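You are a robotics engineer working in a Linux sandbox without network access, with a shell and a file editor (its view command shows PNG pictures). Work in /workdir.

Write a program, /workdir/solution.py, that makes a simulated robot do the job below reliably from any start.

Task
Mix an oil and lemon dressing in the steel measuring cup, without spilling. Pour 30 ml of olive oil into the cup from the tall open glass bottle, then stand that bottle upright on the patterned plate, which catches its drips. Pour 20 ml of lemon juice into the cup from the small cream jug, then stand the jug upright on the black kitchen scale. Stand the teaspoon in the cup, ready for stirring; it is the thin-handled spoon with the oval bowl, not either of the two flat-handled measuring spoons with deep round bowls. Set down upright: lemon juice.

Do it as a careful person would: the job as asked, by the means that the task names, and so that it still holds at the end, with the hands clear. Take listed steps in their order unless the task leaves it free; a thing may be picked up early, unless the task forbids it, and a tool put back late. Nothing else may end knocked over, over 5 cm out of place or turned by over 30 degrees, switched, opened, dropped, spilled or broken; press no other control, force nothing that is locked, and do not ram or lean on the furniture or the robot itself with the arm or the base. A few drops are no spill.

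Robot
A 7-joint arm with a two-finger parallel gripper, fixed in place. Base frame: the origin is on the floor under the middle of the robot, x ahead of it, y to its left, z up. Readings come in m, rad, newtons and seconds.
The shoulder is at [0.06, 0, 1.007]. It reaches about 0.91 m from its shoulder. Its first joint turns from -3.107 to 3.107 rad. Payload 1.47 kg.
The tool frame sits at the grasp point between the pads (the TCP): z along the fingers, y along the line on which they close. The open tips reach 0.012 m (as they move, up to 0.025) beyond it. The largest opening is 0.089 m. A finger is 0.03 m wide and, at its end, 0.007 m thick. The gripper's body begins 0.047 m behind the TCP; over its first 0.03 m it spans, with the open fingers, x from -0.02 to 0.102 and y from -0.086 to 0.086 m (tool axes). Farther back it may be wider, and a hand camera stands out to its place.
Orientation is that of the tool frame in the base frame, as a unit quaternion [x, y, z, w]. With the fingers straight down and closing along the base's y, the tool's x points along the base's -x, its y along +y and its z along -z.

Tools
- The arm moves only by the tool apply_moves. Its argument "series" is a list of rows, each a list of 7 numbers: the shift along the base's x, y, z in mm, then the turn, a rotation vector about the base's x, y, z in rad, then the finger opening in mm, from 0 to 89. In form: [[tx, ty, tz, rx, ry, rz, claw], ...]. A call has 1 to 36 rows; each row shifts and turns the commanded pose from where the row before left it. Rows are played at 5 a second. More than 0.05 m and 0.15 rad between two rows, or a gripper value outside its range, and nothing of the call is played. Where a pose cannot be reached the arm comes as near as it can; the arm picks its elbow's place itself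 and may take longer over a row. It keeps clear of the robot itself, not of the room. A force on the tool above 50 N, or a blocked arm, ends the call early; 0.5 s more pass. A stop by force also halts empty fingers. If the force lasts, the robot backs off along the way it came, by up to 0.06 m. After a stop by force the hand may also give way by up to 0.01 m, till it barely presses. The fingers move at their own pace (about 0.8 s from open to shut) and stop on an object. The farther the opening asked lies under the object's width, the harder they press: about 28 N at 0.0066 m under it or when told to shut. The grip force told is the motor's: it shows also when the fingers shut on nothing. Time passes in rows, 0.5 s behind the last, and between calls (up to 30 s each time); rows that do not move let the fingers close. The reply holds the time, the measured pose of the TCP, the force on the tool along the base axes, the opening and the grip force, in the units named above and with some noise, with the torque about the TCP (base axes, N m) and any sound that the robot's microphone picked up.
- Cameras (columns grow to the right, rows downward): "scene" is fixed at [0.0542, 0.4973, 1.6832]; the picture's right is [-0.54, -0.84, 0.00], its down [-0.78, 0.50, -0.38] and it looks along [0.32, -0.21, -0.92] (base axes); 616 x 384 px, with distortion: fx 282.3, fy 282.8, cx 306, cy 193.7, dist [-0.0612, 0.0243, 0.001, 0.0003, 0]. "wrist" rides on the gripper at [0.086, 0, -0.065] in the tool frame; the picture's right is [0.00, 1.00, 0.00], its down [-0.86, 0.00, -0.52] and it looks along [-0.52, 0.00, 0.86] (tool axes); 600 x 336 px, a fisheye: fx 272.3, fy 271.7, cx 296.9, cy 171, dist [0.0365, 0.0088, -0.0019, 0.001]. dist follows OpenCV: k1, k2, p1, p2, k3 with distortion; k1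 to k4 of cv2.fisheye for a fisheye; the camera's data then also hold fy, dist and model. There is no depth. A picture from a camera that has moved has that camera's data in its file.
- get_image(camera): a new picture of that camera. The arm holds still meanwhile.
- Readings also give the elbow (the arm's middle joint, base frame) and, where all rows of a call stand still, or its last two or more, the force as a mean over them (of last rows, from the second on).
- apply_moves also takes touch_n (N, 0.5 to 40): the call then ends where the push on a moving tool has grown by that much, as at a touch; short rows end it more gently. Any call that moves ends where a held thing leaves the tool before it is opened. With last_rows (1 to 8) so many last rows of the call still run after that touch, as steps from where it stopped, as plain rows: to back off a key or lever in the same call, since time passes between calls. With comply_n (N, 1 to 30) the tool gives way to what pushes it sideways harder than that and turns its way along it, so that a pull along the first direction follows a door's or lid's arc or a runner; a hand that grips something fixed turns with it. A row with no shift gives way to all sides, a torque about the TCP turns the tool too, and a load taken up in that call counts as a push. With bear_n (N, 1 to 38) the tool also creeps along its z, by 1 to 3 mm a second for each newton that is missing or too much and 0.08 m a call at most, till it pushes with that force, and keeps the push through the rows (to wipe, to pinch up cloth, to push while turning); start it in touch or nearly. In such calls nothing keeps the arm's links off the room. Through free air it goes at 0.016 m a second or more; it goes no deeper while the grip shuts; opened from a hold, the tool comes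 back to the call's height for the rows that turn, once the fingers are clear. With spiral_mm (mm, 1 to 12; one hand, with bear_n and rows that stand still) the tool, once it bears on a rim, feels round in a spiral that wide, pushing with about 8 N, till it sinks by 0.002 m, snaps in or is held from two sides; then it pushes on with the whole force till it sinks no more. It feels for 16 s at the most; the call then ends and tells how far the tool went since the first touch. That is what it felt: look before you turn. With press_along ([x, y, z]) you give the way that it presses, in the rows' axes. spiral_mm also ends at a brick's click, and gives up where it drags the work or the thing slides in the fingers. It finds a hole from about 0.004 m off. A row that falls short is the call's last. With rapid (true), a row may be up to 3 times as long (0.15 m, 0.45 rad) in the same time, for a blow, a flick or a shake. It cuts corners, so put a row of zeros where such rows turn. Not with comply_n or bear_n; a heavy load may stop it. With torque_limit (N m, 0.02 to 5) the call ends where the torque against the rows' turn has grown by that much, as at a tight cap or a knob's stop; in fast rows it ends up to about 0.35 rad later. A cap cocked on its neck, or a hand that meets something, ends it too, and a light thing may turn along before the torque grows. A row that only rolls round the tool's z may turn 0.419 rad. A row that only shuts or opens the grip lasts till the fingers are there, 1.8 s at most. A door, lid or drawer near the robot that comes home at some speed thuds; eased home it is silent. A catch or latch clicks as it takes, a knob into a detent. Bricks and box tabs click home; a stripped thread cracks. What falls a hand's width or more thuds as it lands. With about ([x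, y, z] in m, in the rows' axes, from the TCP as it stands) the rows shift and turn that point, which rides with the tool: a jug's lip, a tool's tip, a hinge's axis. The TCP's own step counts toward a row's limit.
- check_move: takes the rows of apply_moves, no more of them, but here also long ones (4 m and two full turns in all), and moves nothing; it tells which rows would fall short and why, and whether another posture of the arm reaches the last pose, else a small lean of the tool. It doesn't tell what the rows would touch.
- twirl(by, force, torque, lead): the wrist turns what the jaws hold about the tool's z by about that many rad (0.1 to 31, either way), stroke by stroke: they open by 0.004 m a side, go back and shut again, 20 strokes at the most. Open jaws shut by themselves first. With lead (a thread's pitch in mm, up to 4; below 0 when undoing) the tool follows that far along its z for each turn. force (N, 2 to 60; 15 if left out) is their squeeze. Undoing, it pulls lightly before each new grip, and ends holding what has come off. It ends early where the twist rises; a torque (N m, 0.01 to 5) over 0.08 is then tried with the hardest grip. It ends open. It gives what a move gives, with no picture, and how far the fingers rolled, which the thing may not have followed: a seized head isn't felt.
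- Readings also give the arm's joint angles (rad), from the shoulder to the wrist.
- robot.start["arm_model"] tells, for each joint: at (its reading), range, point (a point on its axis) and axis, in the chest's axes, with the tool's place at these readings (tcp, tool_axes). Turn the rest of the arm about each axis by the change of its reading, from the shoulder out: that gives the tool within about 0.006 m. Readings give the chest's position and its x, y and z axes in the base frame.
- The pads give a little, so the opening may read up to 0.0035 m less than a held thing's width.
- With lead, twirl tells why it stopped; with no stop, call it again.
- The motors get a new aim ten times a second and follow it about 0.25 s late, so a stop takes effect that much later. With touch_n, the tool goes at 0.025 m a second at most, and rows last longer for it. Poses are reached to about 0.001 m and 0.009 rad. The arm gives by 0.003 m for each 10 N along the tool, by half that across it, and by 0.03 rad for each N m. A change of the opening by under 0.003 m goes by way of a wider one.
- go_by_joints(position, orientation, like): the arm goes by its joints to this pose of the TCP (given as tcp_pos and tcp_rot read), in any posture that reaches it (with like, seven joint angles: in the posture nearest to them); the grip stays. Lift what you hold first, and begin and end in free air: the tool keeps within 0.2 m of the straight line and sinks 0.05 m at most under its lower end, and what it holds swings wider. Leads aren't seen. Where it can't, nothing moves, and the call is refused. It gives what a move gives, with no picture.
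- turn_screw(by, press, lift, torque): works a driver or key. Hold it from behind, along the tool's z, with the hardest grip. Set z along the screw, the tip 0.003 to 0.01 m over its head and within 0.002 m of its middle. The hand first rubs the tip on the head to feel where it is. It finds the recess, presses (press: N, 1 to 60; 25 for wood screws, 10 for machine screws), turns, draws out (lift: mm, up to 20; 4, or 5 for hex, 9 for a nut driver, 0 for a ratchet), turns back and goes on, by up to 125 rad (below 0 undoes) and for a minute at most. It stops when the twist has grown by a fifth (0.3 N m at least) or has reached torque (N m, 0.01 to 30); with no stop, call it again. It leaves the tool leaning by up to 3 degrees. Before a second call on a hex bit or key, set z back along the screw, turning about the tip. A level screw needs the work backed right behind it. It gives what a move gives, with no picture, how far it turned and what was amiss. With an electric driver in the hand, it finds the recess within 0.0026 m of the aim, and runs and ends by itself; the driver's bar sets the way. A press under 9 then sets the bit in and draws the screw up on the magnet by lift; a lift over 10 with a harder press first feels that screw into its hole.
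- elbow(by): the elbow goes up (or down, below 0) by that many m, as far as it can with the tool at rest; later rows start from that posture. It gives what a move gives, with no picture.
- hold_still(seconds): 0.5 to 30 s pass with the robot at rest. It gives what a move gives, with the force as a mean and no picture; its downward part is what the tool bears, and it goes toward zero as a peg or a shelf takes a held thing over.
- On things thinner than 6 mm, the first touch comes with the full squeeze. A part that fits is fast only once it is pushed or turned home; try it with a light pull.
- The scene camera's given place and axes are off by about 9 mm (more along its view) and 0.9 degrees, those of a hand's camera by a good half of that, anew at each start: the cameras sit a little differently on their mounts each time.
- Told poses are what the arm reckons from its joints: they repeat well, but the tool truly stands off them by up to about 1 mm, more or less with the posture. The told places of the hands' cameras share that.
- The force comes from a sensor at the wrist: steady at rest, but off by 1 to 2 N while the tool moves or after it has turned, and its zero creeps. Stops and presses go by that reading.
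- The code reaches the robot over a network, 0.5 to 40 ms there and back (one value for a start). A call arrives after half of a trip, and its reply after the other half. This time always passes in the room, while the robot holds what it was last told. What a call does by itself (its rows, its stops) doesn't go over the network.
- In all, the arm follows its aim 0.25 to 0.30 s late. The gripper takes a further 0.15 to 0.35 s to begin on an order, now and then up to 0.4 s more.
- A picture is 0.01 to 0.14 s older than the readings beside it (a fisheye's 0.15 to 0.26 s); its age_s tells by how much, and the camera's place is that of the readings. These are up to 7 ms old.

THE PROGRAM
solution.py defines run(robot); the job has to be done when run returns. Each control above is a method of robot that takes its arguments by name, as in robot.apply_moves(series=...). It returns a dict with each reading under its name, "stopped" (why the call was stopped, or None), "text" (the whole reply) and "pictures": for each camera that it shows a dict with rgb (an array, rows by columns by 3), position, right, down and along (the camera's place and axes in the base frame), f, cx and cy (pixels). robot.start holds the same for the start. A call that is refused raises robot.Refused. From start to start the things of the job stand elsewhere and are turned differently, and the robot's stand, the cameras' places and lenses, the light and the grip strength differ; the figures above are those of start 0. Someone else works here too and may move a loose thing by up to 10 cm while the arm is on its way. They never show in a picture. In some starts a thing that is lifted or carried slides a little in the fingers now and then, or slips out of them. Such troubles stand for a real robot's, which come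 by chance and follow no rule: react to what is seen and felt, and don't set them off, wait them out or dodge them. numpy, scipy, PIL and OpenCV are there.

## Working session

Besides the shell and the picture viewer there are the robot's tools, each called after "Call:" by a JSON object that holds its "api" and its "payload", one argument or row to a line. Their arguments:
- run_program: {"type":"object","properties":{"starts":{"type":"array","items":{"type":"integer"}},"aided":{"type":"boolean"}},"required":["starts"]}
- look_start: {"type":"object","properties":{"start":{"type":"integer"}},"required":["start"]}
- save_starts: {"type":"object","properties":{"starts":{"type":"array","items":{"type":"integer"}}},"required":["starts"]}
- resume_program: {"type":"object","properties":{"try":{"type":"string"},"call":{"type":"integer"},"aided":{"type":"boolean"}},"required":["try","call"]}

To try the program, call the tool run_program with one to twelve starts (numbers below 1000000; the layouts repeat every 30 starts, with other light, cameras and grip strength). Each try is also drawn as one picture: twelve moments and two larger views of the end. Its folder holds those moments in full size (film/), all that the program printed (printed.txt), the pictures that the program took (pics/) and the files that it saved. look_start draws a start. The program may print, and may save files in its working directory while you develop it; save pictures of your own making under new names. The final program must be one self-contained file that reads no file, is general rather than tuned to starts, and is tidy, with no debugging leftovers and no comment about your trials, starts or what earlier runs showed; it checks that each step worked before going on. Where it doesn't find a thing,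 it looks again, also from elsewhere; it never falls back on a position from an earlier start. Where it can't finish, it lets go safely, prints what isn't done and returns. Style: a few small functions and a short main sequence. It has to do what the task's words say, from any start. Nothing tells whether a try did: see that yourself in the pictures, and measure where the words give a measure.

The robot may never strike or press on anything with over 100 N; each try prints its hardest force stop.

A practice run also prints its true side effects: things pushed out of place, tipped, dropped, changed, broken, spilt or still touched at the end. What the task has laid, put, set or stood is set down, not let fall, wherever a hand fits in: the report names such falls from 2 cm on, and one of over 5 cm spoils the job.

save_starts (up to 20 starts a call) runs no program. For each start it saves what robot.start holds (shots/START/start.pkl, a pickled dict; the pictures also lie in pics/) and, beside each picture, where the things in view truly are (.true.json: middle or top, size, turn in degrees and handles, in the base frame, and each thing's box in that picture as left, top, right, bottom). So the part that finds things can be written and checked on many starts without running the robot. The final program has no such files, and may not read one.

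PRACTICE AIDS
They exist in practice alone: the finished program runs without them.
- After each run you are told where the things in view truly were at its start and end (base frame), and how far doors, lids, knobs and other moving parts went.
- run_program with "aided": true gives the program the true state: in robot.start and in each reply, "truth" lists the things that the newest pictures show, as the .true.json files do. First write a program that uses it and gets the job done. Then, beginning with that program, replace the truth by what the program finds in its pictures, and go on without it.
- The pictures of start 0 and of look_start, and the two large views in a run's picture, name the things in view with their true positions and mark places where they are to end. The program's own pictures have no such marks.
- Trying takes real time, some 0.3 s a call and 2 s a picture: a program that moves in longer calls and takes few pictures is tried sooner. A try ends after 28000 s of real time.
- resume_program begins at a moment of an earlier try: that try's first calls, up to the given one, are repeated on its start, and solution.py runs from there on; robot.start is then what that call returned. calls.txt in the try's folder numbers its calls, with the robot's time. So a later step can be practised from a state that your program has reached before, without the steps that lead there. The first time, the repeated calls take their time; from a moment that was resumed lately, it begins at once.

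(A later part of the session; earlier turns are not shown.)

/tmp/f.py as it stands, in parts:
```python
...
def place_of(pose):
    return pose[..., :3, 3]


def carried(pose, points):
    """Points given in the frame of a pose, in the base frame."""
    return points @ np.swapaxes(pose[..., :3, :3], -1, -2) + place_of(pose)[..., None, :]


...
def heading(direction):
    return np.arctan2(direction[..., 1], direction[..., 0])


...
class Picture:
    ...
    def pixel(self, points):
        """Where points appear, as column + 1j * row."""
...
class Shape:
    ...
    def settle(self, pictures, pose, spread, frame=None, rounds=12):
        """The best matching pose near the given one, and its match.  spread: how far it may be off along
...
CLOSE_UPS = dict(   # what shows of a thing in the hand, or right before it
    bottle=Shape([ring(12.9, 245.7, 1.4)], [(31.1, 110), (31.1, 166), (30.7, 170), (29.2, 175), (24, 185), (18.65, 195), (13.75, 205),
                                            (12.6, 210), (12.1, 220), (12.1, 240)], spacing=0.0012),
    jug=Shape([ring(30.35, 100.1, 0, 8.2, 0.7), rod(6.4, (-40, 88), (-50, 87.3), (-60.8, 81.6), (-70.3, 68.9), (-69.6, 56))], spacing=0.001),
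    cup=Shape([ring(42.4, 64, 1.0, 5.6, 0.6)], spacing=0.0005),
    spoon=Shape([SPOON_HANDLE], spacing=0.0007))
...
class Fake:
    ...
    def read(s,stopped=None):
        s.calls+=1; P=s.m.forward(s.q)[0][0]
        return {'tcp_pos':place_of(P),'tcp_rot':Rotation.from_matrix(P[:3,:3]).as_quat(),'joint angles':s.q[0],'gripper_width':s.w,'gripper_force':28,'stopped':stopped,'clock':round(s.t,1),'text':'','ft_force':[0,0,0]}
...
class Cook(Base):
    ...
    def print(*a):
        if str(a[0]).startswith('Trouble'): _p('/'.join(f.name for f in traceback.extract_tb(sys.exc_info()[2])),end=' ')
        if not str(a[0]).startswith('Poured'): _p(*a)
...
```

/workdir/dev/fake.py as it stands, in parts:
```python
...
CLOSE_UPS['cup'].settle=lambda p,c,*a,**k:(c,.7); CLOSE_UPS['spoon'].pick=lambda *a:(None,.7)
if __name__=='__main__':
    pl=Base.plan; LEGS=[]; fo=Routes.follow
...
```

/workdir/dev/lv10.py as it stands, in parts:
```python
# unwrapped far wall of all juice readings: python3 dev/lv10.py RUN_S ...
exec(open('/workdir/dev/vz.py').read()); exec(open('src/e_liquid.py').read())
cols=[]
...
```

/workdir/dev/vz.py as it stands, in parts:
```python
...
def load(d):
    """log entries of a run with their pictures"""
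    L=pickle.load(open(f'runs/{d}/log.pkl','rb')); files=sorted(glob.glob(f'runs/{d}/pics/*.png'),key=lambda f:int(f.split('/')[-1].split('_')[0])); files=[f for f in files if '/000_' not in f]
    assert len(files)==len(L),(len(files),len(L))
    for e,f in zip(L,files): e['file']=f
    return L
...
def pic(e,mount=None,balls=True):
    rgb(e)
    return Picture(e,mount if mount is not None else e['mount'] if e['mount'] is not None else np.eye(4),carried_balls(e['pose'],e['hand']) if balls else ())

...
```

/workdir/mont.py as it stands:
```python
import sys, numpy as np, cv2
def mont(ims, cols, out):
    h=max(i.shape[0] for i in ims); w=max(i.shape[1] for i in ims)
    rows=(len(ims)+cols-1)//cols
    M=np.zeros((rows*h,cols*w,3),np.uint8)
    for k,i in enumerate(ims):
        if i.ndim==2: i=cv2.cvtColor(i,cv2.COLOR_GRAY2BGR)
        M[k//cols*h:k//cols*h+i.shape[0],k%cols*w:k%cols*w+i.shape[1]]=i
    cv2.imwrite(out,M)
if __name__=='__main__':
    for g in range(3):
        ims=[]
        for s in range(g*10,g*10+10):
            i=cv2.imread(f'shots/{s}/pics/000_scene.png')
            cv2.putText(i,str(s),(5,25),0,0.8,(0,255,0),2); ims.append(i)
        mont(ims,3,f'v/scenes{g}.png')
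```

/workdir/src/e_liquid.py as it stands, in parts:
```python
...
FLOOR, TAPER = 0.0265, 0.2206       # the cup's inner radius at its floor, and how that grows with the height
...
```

Call:
{"api": "run_program", "payload": {
  "starts": [1,2,4,14,22,25,26,27,32,34],
  "aided": true
}}

```text
start 1: the program ran to its end; ended at 74 s after 36 calls; force stops 0; side effects: none; picture: runs/020_start1/film.png
truly, at the start (base frame, m): olive oil bottle middle [0.326, -0.327, 1.034], turned -133.0 degrees; steel measuring cup middle [0.327, -0.178, 0.932], turned 1.0 degrees; salad plate middle [0.549, 0.263, 0.911], turned 4.0 degrees; lemon juice jug middle [0.306, 0.062, 0.95], turned 167.0 degrees; kitchen scale pan top [0.751, 0.0, 0.918], turned -90.0 degrees; teaspoon middle [0.557, -0.203, 0.907], turned 17.0 degrees; big measuring spoon middle [0.438, -0.048, 0.909], turned -90.0 degrees
truly, at the end (base frame, m): olive oil bottle middle [0.326, -0.327, 1.034], turned -133.0 degrees; steel measuring cup middle [0.327, -0.178, 0.932], turned 1.0 degrees; salad plate middle [0.549, 0.263, 0.911], turned 4.0 degrees; lemon juice jug middle [0.306, 0.062, 0.95], turned 167.0 degrees; kitchen scale pan top [0.751, 0.0, 0.918], turned -90.0 degrees; teaspoon middle [0.557, -0.203, 0.907], turned 17.0 degrees
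truly, parts that move: kitchen scale tare button slides from 0 (shut) to 2 (open) mm: -0 at the start, -0 to -0 on the way, -0 at the end
mode [1]
cup not moved the arm stopped: it found no way there; nothing moved

start 2: the program ran to its end; ended at 643 s after 333 calls; force stops 0; side effects: measuring cup was pushed out of place; lemon jug is still touched; picture: runs/020_start2/film.png
truly, at the start (base frame, m): olive oil bottle middle [0.319, -0.366, 1.034], turned 166.0 degrees; steel measuring cup middle [0.376, -0.084, 0.932], turned -4.0 degrees; salad plate middle [0.665, 0.361, 0.911], turned -100.0 degrees; lemon juice jug middle [0.339, 0.281, 0.95], turned 76.0 degrees; kitchen scale pan top [0.826, 0.1, 0.918], turned -90.0 degrees; teaspoon middle [0.698, -0.15, 0.907], turned -87.0 degrees
truly, at the end (base frame, m): olive oil bottle middle [0.664, 0.364, 1.039], turned -107.0 degrees; steel measuring cup middle [0.805, 0.085, 0.95], turned 91.0 degrees; salad plate middle [0.665, 0.361, 0.911], turned -100.0 degrees; lemon juice jug middle [0.812, 0.023, 1.102], turned -83.0 degrees; kitchen scale pan top [0.826, 0.1, 0.918], turned -90.0 degrees; kitchen scale middle [0.808, 0.1, 0.909], turned -90.0 degrees; salt dish middle [0.78, -0.14, 0.923], turned -90.0 degrees; small measuring spoon middle [0.573, 0.053, 0.906], turned -90.0 degrees; salt shaker middle [0.938, -0.22, 0.944], turned -90.0 degrees; big measuring spoon middle [0.513, 0.052, 0.909], turned -90.0 degrees; lid middle [0.97, 0.35, 0.959], turned -85.0 degrees; pepper mill middle [0.948, -0.3, 0.99], turned -90.0 degrees; salad box middle [0.97, 0.35, 0.93], turned -85.0 degrees
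truly, parts that move: kitchen scale tare button slides from 0 (shut) to 2 (open) mm: -0 at the start, -0 to -0 on the way, -0 at the end; top drawer slides from 0 (shut) to 475 (open) mm: 0 at the start, 0 to 0 on the way, 0 at the end; second drawer slides from 0 (shut) to 475 (open) mm: 0 at the start, 0 to 0 on the way, 0 at the end
mode [3]

start 4: the program ran to its end; ended at 672 s after 351 calls; force stops 0; side effects: measuring cup was pushed out of place; lemon jug is still touched; picture: runs/020_start4/film.png
truly, at the start (base frame, m): olive oil bottle middle [0.506, 0.137, 1.034], turned 134.0 degrees; steel measuring cup middle [0.348, 0.193, 0.932], turned -44.0 degrees; salad plate middle [0.327, 0.65, 0.911], turned -132.0 degrees; lemon juice jug middle [0.168, 0.389, 0.95], turned -46.0 degrees; kitchen scale pan top [0.575, 0.576, 0.918], turned -45.0 degrees; teaspoon middle [0.626, 0.338, 0.907], turned -92.0 degrees
truly, at the end (base frame, m): olive oil bottle middle [0.327, 0.65, 1.039], turned 163.0 degrees; steel measuring cup middle [0.55, 0.573, 0.95], turned -44.0 degrees; salad plate middle [0.327, 0.65, 0.911], turned -132.0 degrees; lemon juice jug middle [0.636, 0.554, 1.097], turned -4.0 degrees; kitchen scale pan top [0.575, 0.576, 0.918], turned -45.0 degrees; teaspoon middle [0.626, 0.338, 0.907], turned -92.0 degrees; kitchen scale middle [0.563, 0.563, 0.909], turned -45.0 degrees; kitchen scale tare button middle [0.541, 0.463, 0.919], slid to -0.0 (shut 0.0, open 0.002); salt dish middle [0.756, 0.417, 0.923], turned -45.0 degrees; small measuring spoon middle [0.43, 0.363, 0.906], turned -45.0 degrees; salt shaker middle [0.881, 0.429, 0.944], turned -45.0 degrees; lid middle [0.544, 0.898,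 0.959], turned -40.0 degrees; big measuring spoon middle [0.388, 0.321, 0.909], turned -45.0 degrees; pepper mill middle [0.945, 0.379, 0.99], turned -45.0 degrees; salad box middle [0.544, 0.898, 0.93], turned -40.0 degrees
truly, parts that move: kitchen scale tare button slides from 0 (shut) to 2 (open) mm: -0 at the start, -0 to -0 on the way, -0 at the end; top drawer slides from 0 (shut) to 475 (open) mm: 0 at the start, 0 to 0 on the way, 0 at the end; second drawer slides from 0 (shut) to 475 (open) mm: 0 at the start, 0 to 0 on the way, 0 at the end
mode [0]

start 14: the program ran to its end; ended at 532 s after 277 calls; force stops 0; side effects: measuring cup was pushed out of place; lemon jug is still touched; picture: runs/020_start14/film.png
truly, at the start (base frame, m): olive oil bottle middle [0.412, 0.036, 1.034], turned 121.0 degrees; steel measuring cup middle [0.22, 0.263, 0.932], turned 93.0 degrees; salad plate middle [0.274, 0.61, 0.911], turned -123.0 degrees; lemon juice jug middle [0.096, 0.408, 0.95], turned -112.0 degrees; kitchen scale pan top [0.572, 0.572, 0.918], turned -45.0 degrees; teaspoon middle [0.6, 0.265, 0.907], turned 5.0 degrees; big measuring spoon middle [0.384, 0.317, 0.909], turned -45.0 degrees
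truly, at the end (base frame, m): olive oil bottle middle [0.276, 0.608, 1.039], turned 146.0 degrees; steel measuring cup middle [0.568, 0.547, 0.95], turned 135.0 degrees; salad plate middle [0.274, 0.61, 0.911], turned -123.0 degrees; lemon juice jug middle [0.48, 0.568, 1.1], turned 170.0 degrees; kitchen scale pan top [0.572, 0.572, 0.918], turned -45.0 degrees; kitchen scale middle [0.559, 0.56, 0.909], turned -45.0 degrees; kitchen scale tare button middle [0.537, 0.46, 0.919], slid to -0.0 (shut 0.0, open 0.002); small measuring spoon middle [0.426, 0.36, 0.906], turned -45.0 degrees; lid middle [0.509, 0.863, 0.959], turned -40.0 degrees; salt dish middle [0.721, 0.382, 0.923], turned -45.0 degrees; salad box middle [0.509, 0.863, 0.93], turned -40.0 degrees; big measuring spoon middle [0.384, 0.317, 0.909], turned -45.0 degrees; tongs middle [0.192, 0.807, 0.915], turned 45.0 degrees; salt shaker middle [0.877, 0.425, 0.944], turned -45.0 degrees
truly, parts that move: kitchen scale tare button slides from 0 (shut) to 2 (open) mm: -0 at the start, -0 to -0 on the way, -0 at the end; top drawer slides from 0 (shut) to 475 (open) mm: 0 at the start, 0 to 0 on the way, 0 at the end
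mode [2]

start 22: the program ran to its end; ended at 654 s after 328 calls; force stops 0; side effects: measuring cup was pushed out of place; lemon jug is still touched; picture: runs/020_start22/film.png
truly, at the start (base frame, m): olive oil bottle middle [0.53, 0.127, 1.034], turned 104.0 degrees; steel measuring cup middle [0.297, 0.254, 0.932], turned -138.0 degrees; salad plate middle [0.252, 0.592, 0.911], turned 140.0 degrees; lemon juice jug middle [0.02, 0.504, 0.95], turned 149.0 degrees; kitchen scale pan top [0.571, 0.571, 0.918], turned -45.0 degrees; teaspoon middle [0.585, 0.373, 0.907], turned -127.0 degrees; big measuring spoon middle [0.383, 0.316, 0.909], turned -45.0 degrees; small measuring spoon middle [0.425, 0.358, 0.906], turned -45.0 degrees; kitchen scale tare button middle [0.536, 0.458, 0.919], slid to -0.0 (shut 0.0, open 0.002)
truly, at the end (base frame, m): olive oil bottle middle [0.251, 0.595, 1.039], turned 153.0 degrees; steel measuring cup middle [0.567, 0.546, 0.95], turned 137.0 degrees; salad plate middle [0.252, 0.592, 0.911], turned 140.0 degrees; lemon juice jug middle [0.478, 0.553, 1.098], turned -174.0 degrees; kitchen scale pan top [0.571, 0.571, 0.918], turned -45.0 degrees; teaspoon middle [0.585, 0.373, 0.907], turned -127.0 degrees; kitchen scale middle [0.558, 0.558, 0.909], turned -45.0 degrees; kitchen scale tare button middle [0.536, 0.458, 0.919], slid to -0.0 (shut 0.0, open 0.002); small measuring spoon middle [0.425, 0.358, 0.906], turned -45.0 degrees; big measuring spoon middle [0.383, 0.316, 0.909], turned -45.0 degrees; salt dish middle [0.757, 0.417, 0.923], turned -45.0 degrees; lid middle [0.544, 0.898, 0.959], turned -40.0 degrees; salad box middle [0.544, 0.898, 0.93], turned -40.0 degrees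; salt shaker middle [0.876, 0.424, 0.944], turned -45.0 degrees; tongs middle [0.227, 0.842, 0.915], turned 45.0 degrees
truly, parts that move: kitchen scale tare button slides from 0 (shut) to 2 (open) mm: -0 at the start, -0 to -0 on the way, -0 at the end; top drawer slides from 0 (shut) to 475 (open) mm: 0 at the start, 0 to 0 on the way, 0 at the end; second drawer slides from 0 (shut) to 475 (open) mm: 0 at the start, 0 to 0 on the way, 0 at the end
mode [1]

start 25: the program ran to its end; ended at 674 s after 340 calls; force stops 0; side effects: measuring cup was pushed out of place; lemon jug is still touched; picture: runs/020_start25/film.png
truly, at the start (base frame, m): olive oil bottle middle [0.017, -0.356, 1.034], turned -98.0 degrees; steel measuring cup middle [0.145, -0.284, 0.932], turned -55.0 degrees; salad plate middle [0.577, -0.221, 0.911], turned 144.0 degrees; lemon juice jug middle [0.467, -0.012, 0.95], turned -97.0 degrees; kitchen scale pan top [0.527, -0.527, 0.918], turned -135.0 degrees; teaspoon middle [0.159, -0.562, 0.907], turned -51.0 degrees; big measuring spoon middle [0.272, -0.339, 0.909], turned -135.0 degrees; small measuring spoon middle [0.315, -0.381, 0.906], turned -135.0 degrees
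truly, at the end (base frame, m): olive oil bottle middle [0.577, -0.22, 1.039], turned -18.0 degrees; steel measuring cup middle [0.5, -0.521, 0.95], turned 43.0 degrees; salad plate middle [0.577, -0.221, 0.911], turned 144.0 degrees; lemon juice jug middle [0.513, -0.431, 1.096], turned 91.0 degrees; teaspoon middle [0.159, -0.562, 0.907], turned -51.0 degrees; kitchen scale middle [0.514, -0.514, 0.909], turned -135.0 degrees; small measuring spoon middle [0.315, -0.381, 0.906], turned -135.0 degrees; big measuring spoon middle [0.272, -0.339, 0.909], turned -135.0 degrees; lid middle [0.827, -0.474, 0.959], turned -130.0 degrees; salt dish middle [0.347, -0.686, 0.923], turned -135.0 degrees; salad box middle [0.827, -0.474, 0.93], turned -130.0 degrees; tongs middle [0.771, -0.156, 0.915], turned -45.0 degrees; salt shaker middle [0.38, -0.832, 0.944], turned -135.0 degrees
truly, parts that move: kitchen scale tare button slides from 0 (shut) to 2 (open) mm: -0 at the start, -0 to -0 on the way, -0 at the end; top drawer slides from 0 (shut) to 475 (open) mm: 0 at the start, 0 to 0 on the way, 0 at the end; second drawer slides from 0 (shut) to 475 (open) mm: 0 at the start, 0 to 0 on the way, 0 at the end
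mode [2]
Trouble: the arm stopped: it found no way there; nothing moved.

start 26: the program ran to its end; ended at 555 s after 296 calls; force stops 0; side effects: measuring cup was pushed out of place; lemon jug is still touched; picture: runs/020_start26/film.png
truly, at the start (base frame, m): olive oil bottle middle [0.355, -0.453, 1.034], turned 67.0 degrees; steel measuring cup middle [0.375, -0.191, 0.932], turned -2.0 degrees; salad plate middle [0.565, 0.22, 0.911], turned -90.0 degrees; lemon juice jug middle [0.341, 0.35, 0.95], turned -20.0 degrees; kitchen scale pan top [0.793, 0.0, 0.918], turned -90.0 degrees; teaspoon middle [0.648, -0.274, 0.907], turned 149.0 degrees; big measuring spoon middle [0.48, -0.048, 0.909], turned -90.0 degrees; small measuring spoon middle [0.54, -0.047, 0.906], turned -90.0 degrees
truly, at the end (base frame, m): olive oil bottle middle [0.565, 0.221, 1.039], turned 169.0 degrees; steel measuring cup middle [0.775, -0.016, 0.95], turned 93.0 degrees; salad plate middle [0.565, 0.22, 0.911], turned -90.0 degrees; lemon juice jug middle [0.745, -0.072, 1.09], turned -115.0 degrees; teaspoon middle [0.648, -0.274, 0.907], turned 149.0 degrees; kitchen scale middle [0.775, 0.0, 0.909], turned -90.0 degrees; salt dish middle [0.78, -0.24, 0.923], turned -90.0 degrees; small measuring spoon middle [0.54, -0.047, 0.906], turned -90.0 degrees; big measuring spoon middle [0.48, -0.048, 0.909], turned -90.0 degrees; salt shaker middle [0.905, -0.32, 0.944], turned -90.0 degrees; lid middle [0.97, 0.25, 0.959], turned -85.0 degrees; pepper mill middle [0.915, -0.4, 0.99], turned -90.0 degrees; salad box middle [0.97, 0.25, 0.93], turned -85.0 degrees
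truly, parts that move: kitchen scale tare button slides from 0 (shut) to 2 (open) mm: -0 at the start, -0 to -0 on the way, -0 at the end; top drawer slides from 0 (shut) to 475 (open) mm: 0 at the start, 0 to 0 on the way, 0 at the end; second drawer slides from 0 (shut) to 475 (open) mm: 0 at the start, 0 to 0 on the way, 0 at the end
mode [2]

start 27: the program ran to its end; ended at 482 s after 243 calls; force stops 0; side effects: lemon jug tipped; measuring cup was pushed out of place; lemon jug is still touched; picture: runs/020_start27/film.png
truly, at the start (base frame, m): olive oil bottle middle [0.431, -0.246, 1.034], turned 49.0 degrees; steel measuring cup middle [0.333, -0.105, 0.932], turned 6.0 degrees; salad plate middle [0.594, 0.224, 0.911], turned 7.0 degrees; lemon juice jug middle [0.311, 0.341, 0.95], turned 67.0 degrees; kitchen scale pan top [0.773, 0.0, 0.918], turned -90.0 degrees; teaspoon middle [0.693, -0.234, 0.907], turned -103.0 degrees; big measuring spoon middle [0.46, -0.048, 0.909], turned -90.0 degrees; small measuring spoon middle [0.52, -0.047, 0.906], turned -90.0 degrees; kitchen scale tare button middle [0.669, -0.055, 0.919], slid to -0.0 (shut 0.0, open 0.002)
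truly, at the end (base frame, m): olive oil bottle middle [0.586, 0.233, 1.039], turned 74.0 degrees; steel measuring cup middle [0.754, -0.015, 0.95], turned 97.0 degrees; salad plate middle [0.594, 0.224, 0.911], turned 7.0 degrees; lemon juice jug middle [0.719, 0.059, 1.084], turned 106.0 degrees; kitchen scale pan top [0.773, 0.0, 0.918], turned -90.0 degrees; teaspoon middle [0.693, -0.234, 0.907], turned -103.0 degrees; kitchen scale middle [0.755, 0.0, 0.909], turned -90.0 degrees; kitchen scale tare button middle [0.669, -0.055, 0.919], slid to -0.0 (shut 0.0, open 0.002); salt dish middle [0.78, -0.24, 0.923], turned -90.0 degrees; big measuring spoon middle [0.46, -0.048, 0.909], turned -90.0 degrees; lid middle [0.97, 0.25, 0.959], turned -85.0 degrees; salad box middle [0.97, 0.25, 0.93], turned -85.0 degrees; salt shaker middle [0.885, -0.32, 0.944], turned -90.0 degrees; tongs middle [0.706, 0.434, 0.915], turned 0.0 degrees
truly, parts that move: kitchen scale tare button slides from 0 (shut) to 2 (open) mm: -0 at the start, -0 to -0 on the way, -0 at the end; top drawer slides from 0 (shut) to 475 (open) mm: 0 at the start, 0 to 0 on the way, 0 at the end; second drawer slides from 0 (shut) to 475 (open) mm: 0 at the start, 0 to 0 on the way, 0 at the end
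mode [3]
Trouble: the arm stopped: stopped in row 1: the arm was blocked (forearm on something outside); the commanded pose is now the measured one.
Trouble: the arm has no clear way.
Trouble: the arm has no clear way.
Trouble: the arm has no clear way.
Trouble: the arm has no clear way.
Trouble: the arm has no clear way.
failed pour

start 32: the program ran to its end; ended at 699 s after 358 calls; force stops 0; side effects: spilled 50 ml or g; lemon jug is still touched; something was spilt; picture: runs/020_start32/film.png
truly, at the start (base frame, m): olive oil bottle middle [0.319, -0.366, 1.034], turned 166.0 degrees; steel measuring cup middle [0.376, -0.084, 0.932], turned -4.0 degrees; salad plate middle [0.665, 0.361, 0.911], turned -100.0 degrees; lemon juice jug middle [0.339, 0.281, 0.95], turned 76.0 degrees; kitchen scale pan top [0.826, 0.1, 0.918], turned -90.0 degrees; teaspoon middle [0.698, -0.15, 0.907], turned -87.0 degrees; big measuring spoon middle [0.513, 0.052, 0.909], turned -90.0 degrees; small measuring spoon middle [0.573, 0.053, 0.906], turned -90.0 degrees
truly, at the end (base frame, m): olive oil bottle middle [0.655, 0.365, 1.039], turned -59.0 degrees; steel measuring cup middle [0.414, -0.15, 0.932], turned -4.0 degrees; salad plate middle [0.665, 0.361, 0.911], turned -100.0 degrees; lemon juice jug middle [0.764, 0.041, 1.089], turned -59.0 degrees; kitchen scale pan top [0.826, 0.1, 0.918], turned -90.0 degrees; teaspoon middle [0.698, -0.15, 0.907], turned -87.0 degrees; kitchen scale middle [0.808, 0.1, 0.909], turned -90.0 degrees; small measuring spoon middle [0.573, 0.053, 0.906], turned -90.0 degrees; salt dish middle [0.78, -0.14, 0.923], turned -90.0 degrees; big measuring spoon middle [0.513, 0.052, 0.909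], turned -90.0 degrees; salt shaker middle [0.938, -0.22, 0.944], turned -90.0 degrees; lid middle [0.97, 0.35, 0.959], turned -85.0 degrees; salad box middle [0.97, 0.35, 0.93], turned -85.0 degrees; pepper mill middle [0.948, -0.3, 0.99], turned -90.0 degrees
truly, parts that move: kitchen scale tare button slides from 0 (shut) to 2 (open) mm: -0 at the start, -0 to -0 on the way, -0 at the end; top drawer slides from 0 (shut) to 475 (open) mm: 0 at the start, 0 to 0 on the way, 0 at the end; second drawer slides from 0 (shut) to 475 (open) mm: 0 at the start, 0 to 0 on the way, 0 at the end
mode [2]
Trouble: the arm has no clear way.

start 34: the program ran to its end; ended at 660 s after 342 calls; force stops 0; side effects: measuring cup was pushed out of place; lemon jug is still touched; picture: runs/020_start34/film.png
truly, at the start (base frame, m): olive oil bottle middle [0.506, 0.137, 1.034], turned 134.0 degrees; steel measuring cup middle [0.348, 0.193, 0.932], turned -44.0 degrees; salad plate middle [0.327, 0.65, 0.911], turned -132.0 degrees; lemon juice jug middle [0.168, 0.389, 0.95], turned -46.0 degrees; kitchen scale pan top [0.575, 0.576, 0.918], turned -45.0 degrees; teaspoon middle [0.626, 0.338, 0.907], turned -92.0 degrees
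truly, at the end (base frame, m): olive oil bottle middle [0.33, 0.652, 1.039], turned -153.0 degrees; steel measuring cup middle [0.551, 0.572, 0.95], turned -44.0 degrees; salad plate middle [0.327, 0.65, 0.911], turned -132.0 degrees; lemon juice jug middle [0.61, 0.5, 1.1], turned -47.0 degrees; kitchen scale pan top [0.575, 0.576, 0.918], turned -45.0 degrees; kitchen scale tare button middle [0.541, 0.463, 0.919], slid to -0.0 (shut 0.0, open 0.002); kitchen scale middle [0.563, 0.563, 0.909], turned -45.0 degrees; salt dish middle [0.756, 0.417, 0.923], turned -45.0 degrees; small measuring spoon middle [0.43, 0.363, 0.906], turned -45.0 degrees; salt shaker middle [0.881, 0.429, 0.944], turned -45.0 degrees; big measuring spoon middle [0.388, 0.321, 0.909], turned -45.0 degrees; pepper mill middle [0.945, 0.379, 0.99], turned -45.0 degrees; lid middle [0.544, 0.898, 0.959], turned -40.0 degrees; salad box middle [0.544, 0.898, 0.93], turned -40.0 degrees
truly, parts that move: kitchen scale tare button slides from 0 (shut) to 2 (open) mm: -0 at the start, -0 to -0 on the way, -0 at the end; top drawer slides from 0 (shut) to 475 (open) mm: 0 at the start, 0 to 0 on the way, 0 at the end
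mode [0]
```

```bash
cd /workdir; cat > dev/e8v.py <<'E'
# displays in experiment 020
exec(open('/workdir/dev/vz.py').read())
cols=[]
for S in sys.argv[1:]:
    L=load(f'020_start{S}'); ims=[]
    for i,e in enumerate(L):
        if not e['tag'].endswith('weigh'): continue
        p=pic(e,balls=False); P=e['poses']['scale']
        y,x=np.meshgrid(np.linspace(.045,-.045,150),np.linspace(-.064,-.106,56))
        px=p.pixel(carried(P,np.dstack([x,y,0*x+.018]).reshape(-1,3))).reshape(x.shape)
        im=cv2.remap(e['rgb'][...,::-1].copy(),px.real.astype('f4'),px.imag.astype('f4'),cv2.INTER_CUBIC)
        cv2.putText(im,'%s:%d%s'%(S,i,e['held'][0]),(2,10),0,0.4,(0,255,0),1); ims.append(im)
    cols.append(ims)
n=max(map(len,cols)); cv2.imwrite('v/s.png',np.hstack([np.vstack(c+[np.zeros((56,150,3),'u1')]*(n-len(c))) for c in cols]))
E
python3 dev/e8v.py 2 4 14 22 25 26 27 34; for s in 2 4 14 22 25 26 27 34; do echo "== $s"; grep -E "pour [0-9]|level |again|hold |no display" runs/020_start$s/notes.txt | grep -v find | sed 's/  */ /g; s/ onset.*//; s/tint //' | cut -c1-70 | tr '\n' ';' | sed 's/; *[0-9]* [0-9]* again h/ again/g' | tr ';' '\n'; done
```

```text
== 2
 18 154 level bottle h 7.30 0.02 -> 0.0+-0.0
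 21 174 pour 84.84 1.65s h 8.50 0.06 -> 14.3+-1.1
 24 195 pour 85.43 1.50s h 11.50 0.04 -> 26.4+-2.7
 27 214 pour 85.18 0.46s h 12.50 0.04 -> 27.7+-2.8
 30 234 pour 85.16 0.24s h 12.50 0.04 -> 27.9+-2.8
 33 254 pour 85.01 0.32s h 13.00 0.04 -> 27.6+-2.6
 36 273 pour 85.40 0.11s h 13.70 0.04 -> 28.7+-2.6
 39 292 pour 85.08 0.20s h 15.20 0.05 -> 29.5+-2.6
 52 388 level jug h 12.40 0.06 -> 0.0+-0.0
 55 409 pour 69.84 0.60s h 14.80 0.12 -> 7.7+-1.8 again 14.70
 59 435 pour 72.82 0.60s h 18.00 0.18 -> 17.1+-1.9 again 18.40
 63 464 pour 72.89 3.00s h 10.30 0.31 -> 18.4+-2.4 again 10.10
 67 491 pour 73.42 0.60s h 10.10 0.32 -> 19.0+-2.6 again 10.30
 71 517 pour 73.81 0.60s h 10.20 0.28 -> 19.1+-2.9 again 10.60
 75 543 pour 74.13 0.60s h 10.60 0.28 -> 18.8+-2.9 again 10.60
 79 570 pour 74.65 0.60s h 10.30 0.28 -> 18.7+-3.1 again 10.80
 83 597 pour 75.38 0.60s h 11.20 0.22 -> 18.6+-3.4 again 11.30
 87 625 pour 76.25 0.60s h 10.90 0.26 -> 18.4+-3.8
 88 631 hold jug 0.74 firm dz 1 [ 0.8 -0.7 0.2] w 72.7 again 22.00
== 4
 18 152 level bottle h 32.90 -0.00 -> 0.0+-0.0
 21 173 pour 84.86 1.65s h 8.30 0.07 -> 13.9+-1.1
 24 194 pour 85.59 1.35s h 13.90 0.07 -> 28.2+-1.1
 27 216 pour 84.70 0.27s h 14.60 0.07 -> 29.4+-1.0
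 46 349 level jug h 14.60 0.03 -> 0.0+-0.0
 49 368 pour 71.34 0.18s h 16.40 0.17 -> 7.5+-1.4 again 15.80
 53 393 pour 74.93 0.15s h 10.70 0.39 -> 16.9+-2.7 again 10.90
 57 419 pour 74.33 0.05s h 11.60 0.39 -> 16.7+-3.7 again 11.00
 61 445 pour 75.34 0.04s h 10.40 0.38 -> 14.9+-5.3 again 10.40
 65 470 pour 77.03 0.07s h 10.80 0.38 -> 12.6+-5.3 again 10.50
 69 495 pour 79.27 0.16s h 11.60 0.43 -> 13.0+-4.7 again 11.90
 73 521 pour 81.34 0.11s h 11.80 0.45 -> 13.5+-4.7 again 12.40
 77 547 pour 82.17 0.14s h 11.80 0.45 -> 10.9+-4.1 again 12.00
 81 573 pour 81.97 0.19s h 12.10 0.46 -> 8.3+-2.3 again 12.20
 85 599 pour 81.79 0.25s h 12.10 0.45 -> 7.4+-1.4 again 12.00
 89 626 pour 82.22 0.26s h 12.60 0.40 -> 7.2+-1.2 again 12.10
 93 655 pour 82.24 0.26s h 12.50 0.45 -> 7.0+-1.0 again 12.10
== 14
 16 121 hold bottle 0.41 firm dz 0 [0. 0. 0.] w 61.2
 17 128 hold bottle 0.40 firm dz 0 [0. 0. 0.] w 61.2
 18 140 hold bottle 0.50 firm dz -4 [-0. 0. 0.] w 61.2
 18 140 level bottle h 1.50 0.02 -> 0.0+-0.0
 20 150 hold bottle 0.40 firm dz -4 [-0. 0. 0.] w 61.2
 21 161 pour 84.76 1.65s h 7.50 0.07 -> 12.1+-1.0
 23 172 hold bottle 0.42 firm dz -4 [-0. 0. 0.] w 61.2
 24 183 pour 85.40 1.98s h 12.20 0.07 -> 24.2+-1.1
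 27 203 pour 85.74 0.42s h 14.70 0.06 -> 29.4+-1.7
 29 219 hold bottle 0.37 firm dz -4 [-0. 0. 0.] w 61.2
 30 227 hold bottle 0.42 firm dz -4 [-0. 0. 0.] w 61.2
 41 291 level jug h 12.20 0.09 -> 0.0+-0.0
 44 312 pour 70.15 0.05s h 14.00 0.16 -> 5.9+-1.6 again 14.10
 48 338 pour 71.00 0.05s h 10.50 0.30 -> 8.0+-2.7 again 16.80
 52 363 pour 71.88 0.05s h 10.60 0.31 -> 5.7+-2.9 again 10.70
 56 388 pour 72.85 0.05s h 10.90 0.31 -> 4.6+-1.7 again 11.00
 60 412 pour 74.21 0.05s h 11.20 0.30 -> 4.2+-1.6 again 11.20
 64 437 pour 74.75 0.05s h 19.90 0.17 -> 9.0+-4.3 again 19.90
 68 462 pour 75.73 0.05s h 11.50 0.27 -> 3.4+-1.4 again 11.50
 72 488 pour 76.92 0.05s h 22.40 0.15 -> 7.4+-4.0 again 12.00
 76 515 pour 77.92 0.05s h 12.20 0.25 -> 3.1+-0.8 again 12.40
== 22
 18 153 level bottle h -4.90 -0.00 -> 0.0+-0.0
 19 159 hold bottle 0.70 firm dz 1 [-0.8 0. 0. ] w 62.1
 21 175 pour 84.46 2.40s h 9.20 0.06 -> 16.1+-1.1
 24 197 pour 84.96 1.80s h 11.60 0.06 -> 23.0+-1.3
 27 218 pour 85.36 0.81s h 13.50 0.05 -> 27.6+-1.1
 30 238 pour 85.12 0.35s h 14.30 0.06 -> 29.2+-1.0
 32 255 hold bottle 0.65 firm dz 4 [-0.7 0. 0. ] w 61.2
 34 266 hold bottle 0.50 firm dz 9 [-5. 0. -0.] w 61.2
 49 353 hold jug 0.72 firm dz 7 [-0.5 -5.1 -0.6] w 70.7
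 50 365 level jug h 12.40 0.05 -> 0.0+-0.0
 51 371 hold jug 0.79 firm dz 8 [ 1.4 -6.5 -0.9] w 70.0
 53 386 pour 68.02 2.00s h 12.40 0.05 -> 0.0+-0.3 again 12.30
 57 414 pour 69.11 2.00s h 12.40 0.05 -> 0.1+-0.3 again 9.80
 61 441 hold jug 0.75 firm dz 9 [ 7.4 -7.9 -2.6] w 69.5
 61 441 pour 70.05 2.00s h 12.30 0.18 -> 2.1+-1.1 again 12.40
 65 468 pour 70.87 2.00s h 12.40 0.17 -> 2.6+-1.2 again 12.50
 69 495 pour 71.70 2.00s h 13.30 0.20 -> 4.9+-1.3
 70 501 hold jug 0.69 firm dz 10 [11.4 -8. -1.2] w 69.5 again 13.10
 73 523 pour 72.86 2.00s h 14.50 0.17 -> 8.3+-1.4
 74 528 hold jug 0.66 firm dz 10 [13.2 -8.7 -1.7] w 69.2 again 14.70
 76 539 hold jug 0.66 firm dz 9 [ 20.9 -10.2 -4.7] w 68.9
 77 551 pour 73.66 2.00s h 14.30 0.18 -> 8.2+-1.2 again 14.60
 81 579 pour 74.86 2.00s h 16.10 0.14 -> 12.6+-1.3 again 16.30
 85 608 pour 75.77 2.00s h 16.10 0.15 -> 13.5+-1.4 again 16.00
 89 636 hold jug 0.60 firm dz 7 [ 28.4 -11.2 -8. ] w 68.9
 89 636 pour 77.16 2.00s h 18.30 0.16 -> 19.0+-1.3 again 18.20
== 25
 17 155 hold bottle 0.65 firm dz 3 [-1.5 -0. -0. ] w 61.2
 18 168 level bottle h 32.20 -0.01 -> 0.0+-0.0
 21 191 pour 84.64 1.85s h 7.30 0.07 -> 11.6+-1.0
 24 214 pour 85.45 1.78s h 12.10 0.04 -> 23.8+-1.1
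 27 236 hold bottle 0.52 firm dz 9 [-2.8 -0. -0. ] w 61.2
 27 236 pour 85.62 0.57s h 14.60 0.04 -> 29.8+-1.0
 29 254 hold bottle 0.55 firm dz 16 [-3.7 -0. -0. ] w 61.2
 55 424 hold jug 0.59 firm dz 8 [ 0.1 -5.2 -0.5] w 70.4
 56 435 level jug h 13.90 0.07 -> 0.0+-0.0
 57 441 hold jug 0.67 firm dz 8 [ 3.9 -6.1 -1.9] w 70.0
 59 455 pour 69.77 0.05s h 13.60 0.18 -> 2.2+-1.2
 60 460 hold jug 0.61 firm dz 8 [10.3 -6.9 -2.4] w 69.7
 61 466 hold jug 0.53 firm dz 8 [16.2 -8.4 -3.8] w 69.1 again 14.00
 63 480 hold jug 0.57 firm dz 9 [13.9 -7.1 -2.1] w 69.7
 63 480 pour 70.92 0.05s h 13.80 0.16 -> 2.8+-1.4 again 13.70
 67 505 pour 71.81 0.05s h 15.60 0.16 -> 7.1+-1.5 again 14.70
 71 529 pour 73.06 0.05s h 15.70 0.19 -> 8.7+-1.5 again 16.10
 75 554 pour 74.14 0.05s h 18.50 0.16 -> 14.9+-1.6 again 18.70
 79 580 pour 75.23 0.05s h 18.60 0.20 -> 16.7+-1.5 again 18.60
 82 596 hold jug 0.58 firm dz 8 [18.3 -8.8 -5.4] w 69.1
 83 605 pour 76.14 0.05s h 19.70 0.19 -> 19.4+-1.4 again 10.60
 87 631 pour 77.03 0.05s h 19.80 0.20 -> 20.3+-1.5
 88 637 hold jug 0.49 firm dz 8 [20.6 -9.6 -6.7] w 68.8 again 19.90
 91 657 pour 77.91 0.05s h 19.80 0.20 -> 20.2+-1.5 again 20.10
== 26
 16 127 hold bottle 0.59 firm dz 0 [ 0.8 -0. -0. ] w 62.7
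 18 149 hold bottle 0.58 firm dz 0 [ 1. -0. 0.] w 62.0
 18 149 level bottle h 31.30 0.00 -> 0.0+-0.0
 19 155 hold bottle 0.75 firm dz 1 [ 0.7 0. -0. ] w 61.2
 21 170 hold bottle 0.55 firm dz 4 [-0. 0. 0.] w 61.2
 21 170 pour 84.67 1.44s h 7.00 0.09 -> 10.8+-1.0
 24 191 pour 85.14 1.85s h 11.30 0.05 -> 21.6+-1.1
 27 211 pour 85.57 0.80s h 13.00 0.04 -> 26.5+-1.1
 30 231 pour 85.32 0.52s h 14.80 0.04 -> 30.1+-1.1
 31 237 hold bottle 0.72 firm dz 11 [-1.7 0. 0. ] w 61.2
 43 327 hold jug 0.75 firm dz 3 [ 1.3 -1.5 -0. ] w 72.4
 43 327 level jug h 15.20 0.08 -> 0.0+-0.0
 46 346 pour 69.87 0.05s h 14.90 0.22 -> 2.5+-1.3 again 15.00
 50 369 hold jug 0.72 firm dz 5 [ 1. -3.5 0.7] w 71.3
 50 369 pour 70.98 0.05s h 16.50 0.21 -> 6.5+-1.4
 52 380 hold jug 0.70 firm dz 8 [-0.1 -5.2 0.1] w 70.4 again 16.30
 54 393 hold jug 0.60 firm dz 11 [-6.7 -7.5 2.5] w 69.5
 54 393 pour 71.76 0.05s h 17.90 0.17 -> 10.6+-1.5 again 17.60
 58 418 pour 72.71 0.05s h 18.00 0.16 -> 11.5+-1.5 again 17.40
 62 441 pour 73.79 0.05s h 18.80 0.18 -> 13.5+-1.5 again 18.80
 66 464 pour 74.89 0.05s h 18.70 0.20 -> 14.1+-1.7
 67 470 hold jug 0.54 firm dz 10 [-13.2 -8.4 3.4] w 69.3 again 18.90
 69 479 hold jug 0.57 firm dz 10 [-17.3 -10. 7.7] w 68.9
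 70 488 hold jug 0.55 firm dz 10 [-19.9 -10.5 10. ] w 68.9
 70 488 pour 76.02 0.05s h 11.20 0.35 -> 15.7+-2.7
 71 494 hold jug 0.41 firm dz 10 [-25. -11.4 10.6] w 68.4
 72 498 hold jug 0.57 firm dz 7 [-25.3 -9.8 7.9] w 68.9 again 11.30
 74 513 pour 76.91 0.05s h 20.90 0.16 -> 19.3+-1.7
 76 523 hold jug 0.57 firm dz 5 [-27.9 -9.6 7.3] w 68.9 again 10.70
 78 538 pour 78.27 0.05s h 11.60 0.36 -> 22.2+-2.9 again 11.20
== 27
 18 151 hold bottle 0.75 firm dz 1 [-0.6 -0. 0. ] w 62.5
 18 151 level bottle h 6.70 0.00 -> 0.0+-0.0
 20 161 hold bottle 0.85 firm dz 2 [-0.6 -0. 0. ] w 62.0
 21 171 pour 84.71 1.58s h 7.10 0.07 -> 11.0+-1.1
 22 177 hold bottle 0.74 firm dz 5 [-0. -0. 0.] w 61.2
 23 182 hold bottle 0.81 firm dz 11 [0.2 0. 0. ] w 61.2
 24 192 pour 85.08 1.85s h 10.80 0.06 -> 20.3+-1.2
 26 203 hold bottle 0.75 firm dz 19 [3.5 0. 0. ] w 61.2
 27 213 pour 85.34 1.07s h 13.30 0.06 -> 26.6+-1.1
 30 232 pour 85.26 0.51s h 13.90 0.06 -> 28.4+-1.0
 31 238 hold bottle 0.71 firm dz 27 [5.9 0. 0. ] w 61.2
 33 251 pour 85.28 0.00s h 14.40 0.06 -> 29.4+-0.9
 46 340 hold jug 0.73 firm dz 5 [-1.5 -2.3 0. ] w 71.5
 46 340 level jug h 12.30 0.07 -> 0.0+-0.0
 49 360 pour 69.73 0.60s h 12.80 0.04 -> 0.2+-0.7
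 51 371 hold jug 0.76 firm dz 9 [ 2.2 -3.6 0.5] w 70.8 again 12.30
 53 386 pour 72.78 0.60s h 15.40 0.13 -> 9.6+-1.6
 54 392 hold jug 0.67 firm dz 8 [-1.4 -4.3 0.8] w 70.4 again 15.30
 57 414 pour 72.72 3.00s h 10.70 0.34 -> 9.9+-2.3 again 10.80
 61 439 pour 73.19 0.60s h 17.10 0.14 -> 14.1+-1.7
 62 444 hold jug 0.67 firm dz 8 [ 6.3 -5. -0.3] w 70.0 again 17.10
 65 464 hold jug 0.71 firm dz 11 [12.9 -5.5 4.8] w 69.5
 65 464 pour 73.80 0.60s h 17.60 0.16 -> 16.0+-1.6 again 11.10
== 34
 18 144 level bottle h 13.60 0.00 -> 0.0+-0.0
 21 165 pour 84.83 1.72s h 8.70 0.06 -> 14.8+-1.1
 23 175 hold bottle 0.63 firm dz -4 [-1. 0. -0.] w 62.8
 24 185 pour 85.52 0.99s h 12.60 0.06 -> 24.9+-1.1
 27 205 pour 85.36 0.47s h 14.40 0.05 -> 29.3+-1.0
 46 339 level jug h 10.50 0.11 -> 0.0+-0.0
 49 359 pour 71.30 0.16s h 15.10 0.16 -> 8.7+-2.4 again 14.70
 53 384 pour 74.32 0.17s h 11.40 0.32 -> 16.7+-3.6 again 11.30
 57 410 pour 74.26 0.00s h 11.20 0.32 -> 14.6+-4.8
 58 415 hold jug 0.68 firm dz 1 [ 0.6 -0.7 -0.1] w 72.8 again 11.30
 61 434 pour 75.45 0.01s h 11.10 0.35 -> 11.0+-3.6 again 11.20
 65 460 pour 79.18 0.00s h 11.00 0.35 -> 13.3+-4.0 again 11.10
 69 487 pour 80.39 0.09s h 12.30 0.32 -> 9.8+-3.1
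 71 497 hold jug 0.73 firm dz 2 [ 0.3 -1.4 -0.1] w 72.4 again 11.90
 73 513 pour 82.27 0.22s h 12.70 0.27 -> 8.6+-1.3 again 12.20
 77 540 pour 82.00 0.24s h 13.40 0.25 -> 8.2+-0.4 again 12.70
 81 568 pour 82.24 0.25s h 12.50 0.34 -> 8.2+-0.4 again 13.00
 84 584 hold jug 0.68 firm dz 3 [ 0.6 -2.1 0.1] w 72.0
 85 593 pour 82.26 0.25s h 12.80 0.34 -> 8.1+-0.4 again 12.50
 89 619 pour 82.18 0.25s h 12.80 0.31 -> 8.1+-0.3 again 12.20
 93 644 pour 82.08 0.25s h 12.70 0.34 -> 8.1+-0.2 again 12.80
```

View /workdir/v/s.png

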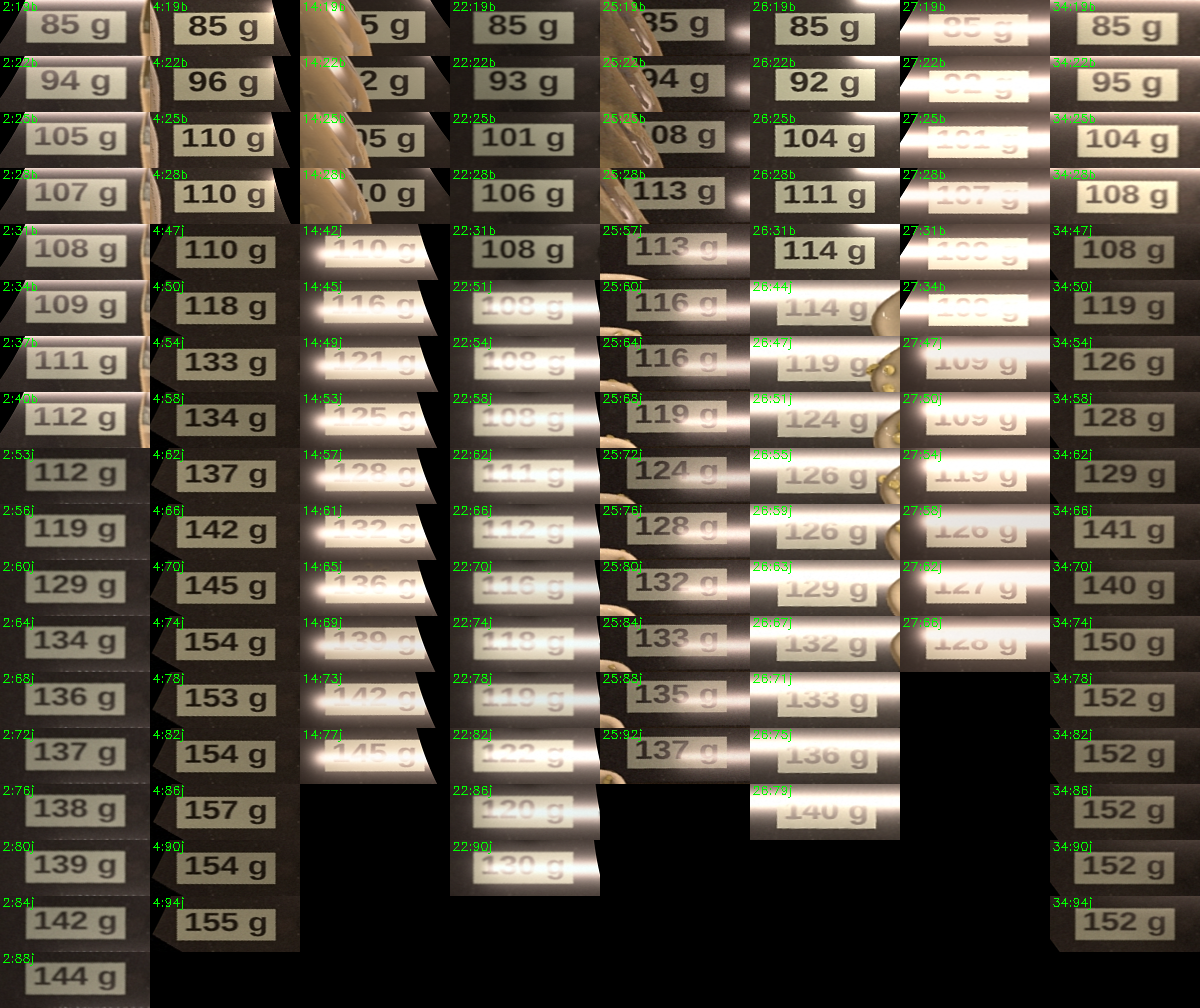

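```bash
cd /workdir
cat > dev/w020.py <<'E'
W020={2:([85,94,105,107,108,109,111,112],[112,119,129,134,136,137,138,139,142,144]),
4:([85,96,110,110],[110,118,133,134,137,142,145,154,153,154,157,154,155]),
14:([85,92,105,110],[110,116,121,125,128,132,136,139,142,145]),
22:([85,93,101,106,108],[108,108,108,111,112,116,118,119,122,120,130]),
25:([85,94,108,113],[113,116,116,119,124,128,132,133,135,137]),
26:([85,92,104,111,114],[114,119,124,126,126,129,132,133,136,140]),
27:([85,92,101,107,109,109],[109,109,119,126,127,128]),
34:([85,95,104,108],[108,119,126,128,129,141,140,150,152,152,152,152,152])}
E
cat > dev/lv11.py <<'E'
# collect all level pictures with refitted cup -> dev/lev3.pkl
exec(open('/workdir/dev/vz.py').read()); exec(open('src/e_liquid.py').read()); exec(open('dev/w020.py').read())
out=[]
for d in sys.argv[2:]:
    try: L=load(d.replace('_','_start'))
    except Exception as x: print(d,x); continue
    n=dict(bottle=0,jug=0)
    for i,e in enumerate(L):
        if not ('level' in e or 'again' in e) or e['held'] is None: continue
        p=pic(e); cup,m=max((CLOSE_UPS['cup'].settle([p],e['cup'],[.002,.002,.002,0,0,.02],rounds=16) for _ in range(2)),key=lambda f:f[1])
        k=n[e['held']]-('again' in e); n[e['held']]=k+1
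        e={a:b for a,b in e.items() if a not in('truth',)}
        out.append(dict(run=d,i=i,k=k,n=e['held'],e=e,cup=cup,m=m,again='again' in e,h=e.get('level',e.get('again'))[0]))
pickle.dump(out,open(sys.argv[1],'wb'))
E
(OMP_NUM_THREADS=1 python3 dev/lv11.py /tmp/l1.pkl 020_{2,4,14,22,25,26,27,34} & OMP_NUM_THREADS=1 python3 dev/lv11.py /tmp/l2.pkl 019_{3,7,8,9,18,19,20,21,23,24,25,26} 016_{0,3,6,7,8,9,11,12,14,16,17,22}; wait)
python3 - <<'E'
import pickle
D=pickle.load(open('/tmp/l1.pkl','rb'))+pickle.load(open('/tmp/l2.pkl','rb')); print(len(D))
for d in pickle.load(open('dev/lev2.pkl','rb'))[:1]: print(d.keys(), d['e'].keys())
pickle.dump(D,open('dev/lev3.pkl','wb'))
E
cat > dev/lv12.py <<'E'
exec(open('/workdir/dev/vz.py').read()); exec(open('src/e_liquid.py').read()); exec(open('dev/w020.py').read())
D=pickle.load(open('dev/lev3.pkl','rb'))
def grams(d):
    if d['run'][:3]=='020': w=W020[int(d['run'][4:])]; return w[d['n']=='jug'][d['k']]-(w[1][0] if d['n']=='jug' else 85)
def unwrap(d,W=220,span=1.2):
    p=pic(d['e']); cup=place_of(d['cup'])
    angle,height=np.meshgrid(heading(cup-p.position)+np.linspace(span,-span,W),np.linspace(.030,-0.002,96)); r=FLOOR+TAPER*(height-.0015)
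    px=p.pixel(cup+np.dstack([r*np.cos(angle),r*np.sin(angle),height])); im=cv2.remap(d['e']['rgb'][...,::-1].copy(),px.real.astype('f4'),px.imag.astype('f4'),cv2.INTER_CUBIC)
    im=np.clip(im*(115/im.mean()),0,255).astype('u1'); y=int(np.clip((.030-d['h'])*3000,0,95)); im[y,:12]=im[y,-12:]=(255,0,0); im[-1]=0
    cv2.putText(im,'%s %s%s h%.1f'%(d['run'],d['n'][0],grams(d),1000*d['h']),(15,92),0,0.38,(255,255,255),1); return im
if __name__=='__main__':
    cols=[[unwrap(d) for d in D if d['run']==r and not d['again']][-13:][:10] for r in sys.argv[1:]]
    n=max(map(len,cols)); cv2.imwrite('v/s.png',np.hstack([np.vstack(c+[c[0]*0]*(n-len(c))) for c in cols]))
E
python3 dev/lv12.py 020_{2,4,14,22,26,27}
```

```text
430
dict_keys(['run', 'S', 'n', 'k', 'e', 'pour', 'seen', 'fit', 'h']) dict_keys(['position', 'right', 'down', 'along', 'f', 'cx', 'cy', 'fy', 'dist', 'model', 'age_s', 'cam', 'tag', 'true', 'poses', 'held', 'grip', 'first_grip', 'hand', 'pose', 'mount', 'tare', 'cup', 'file', 'i'])
```

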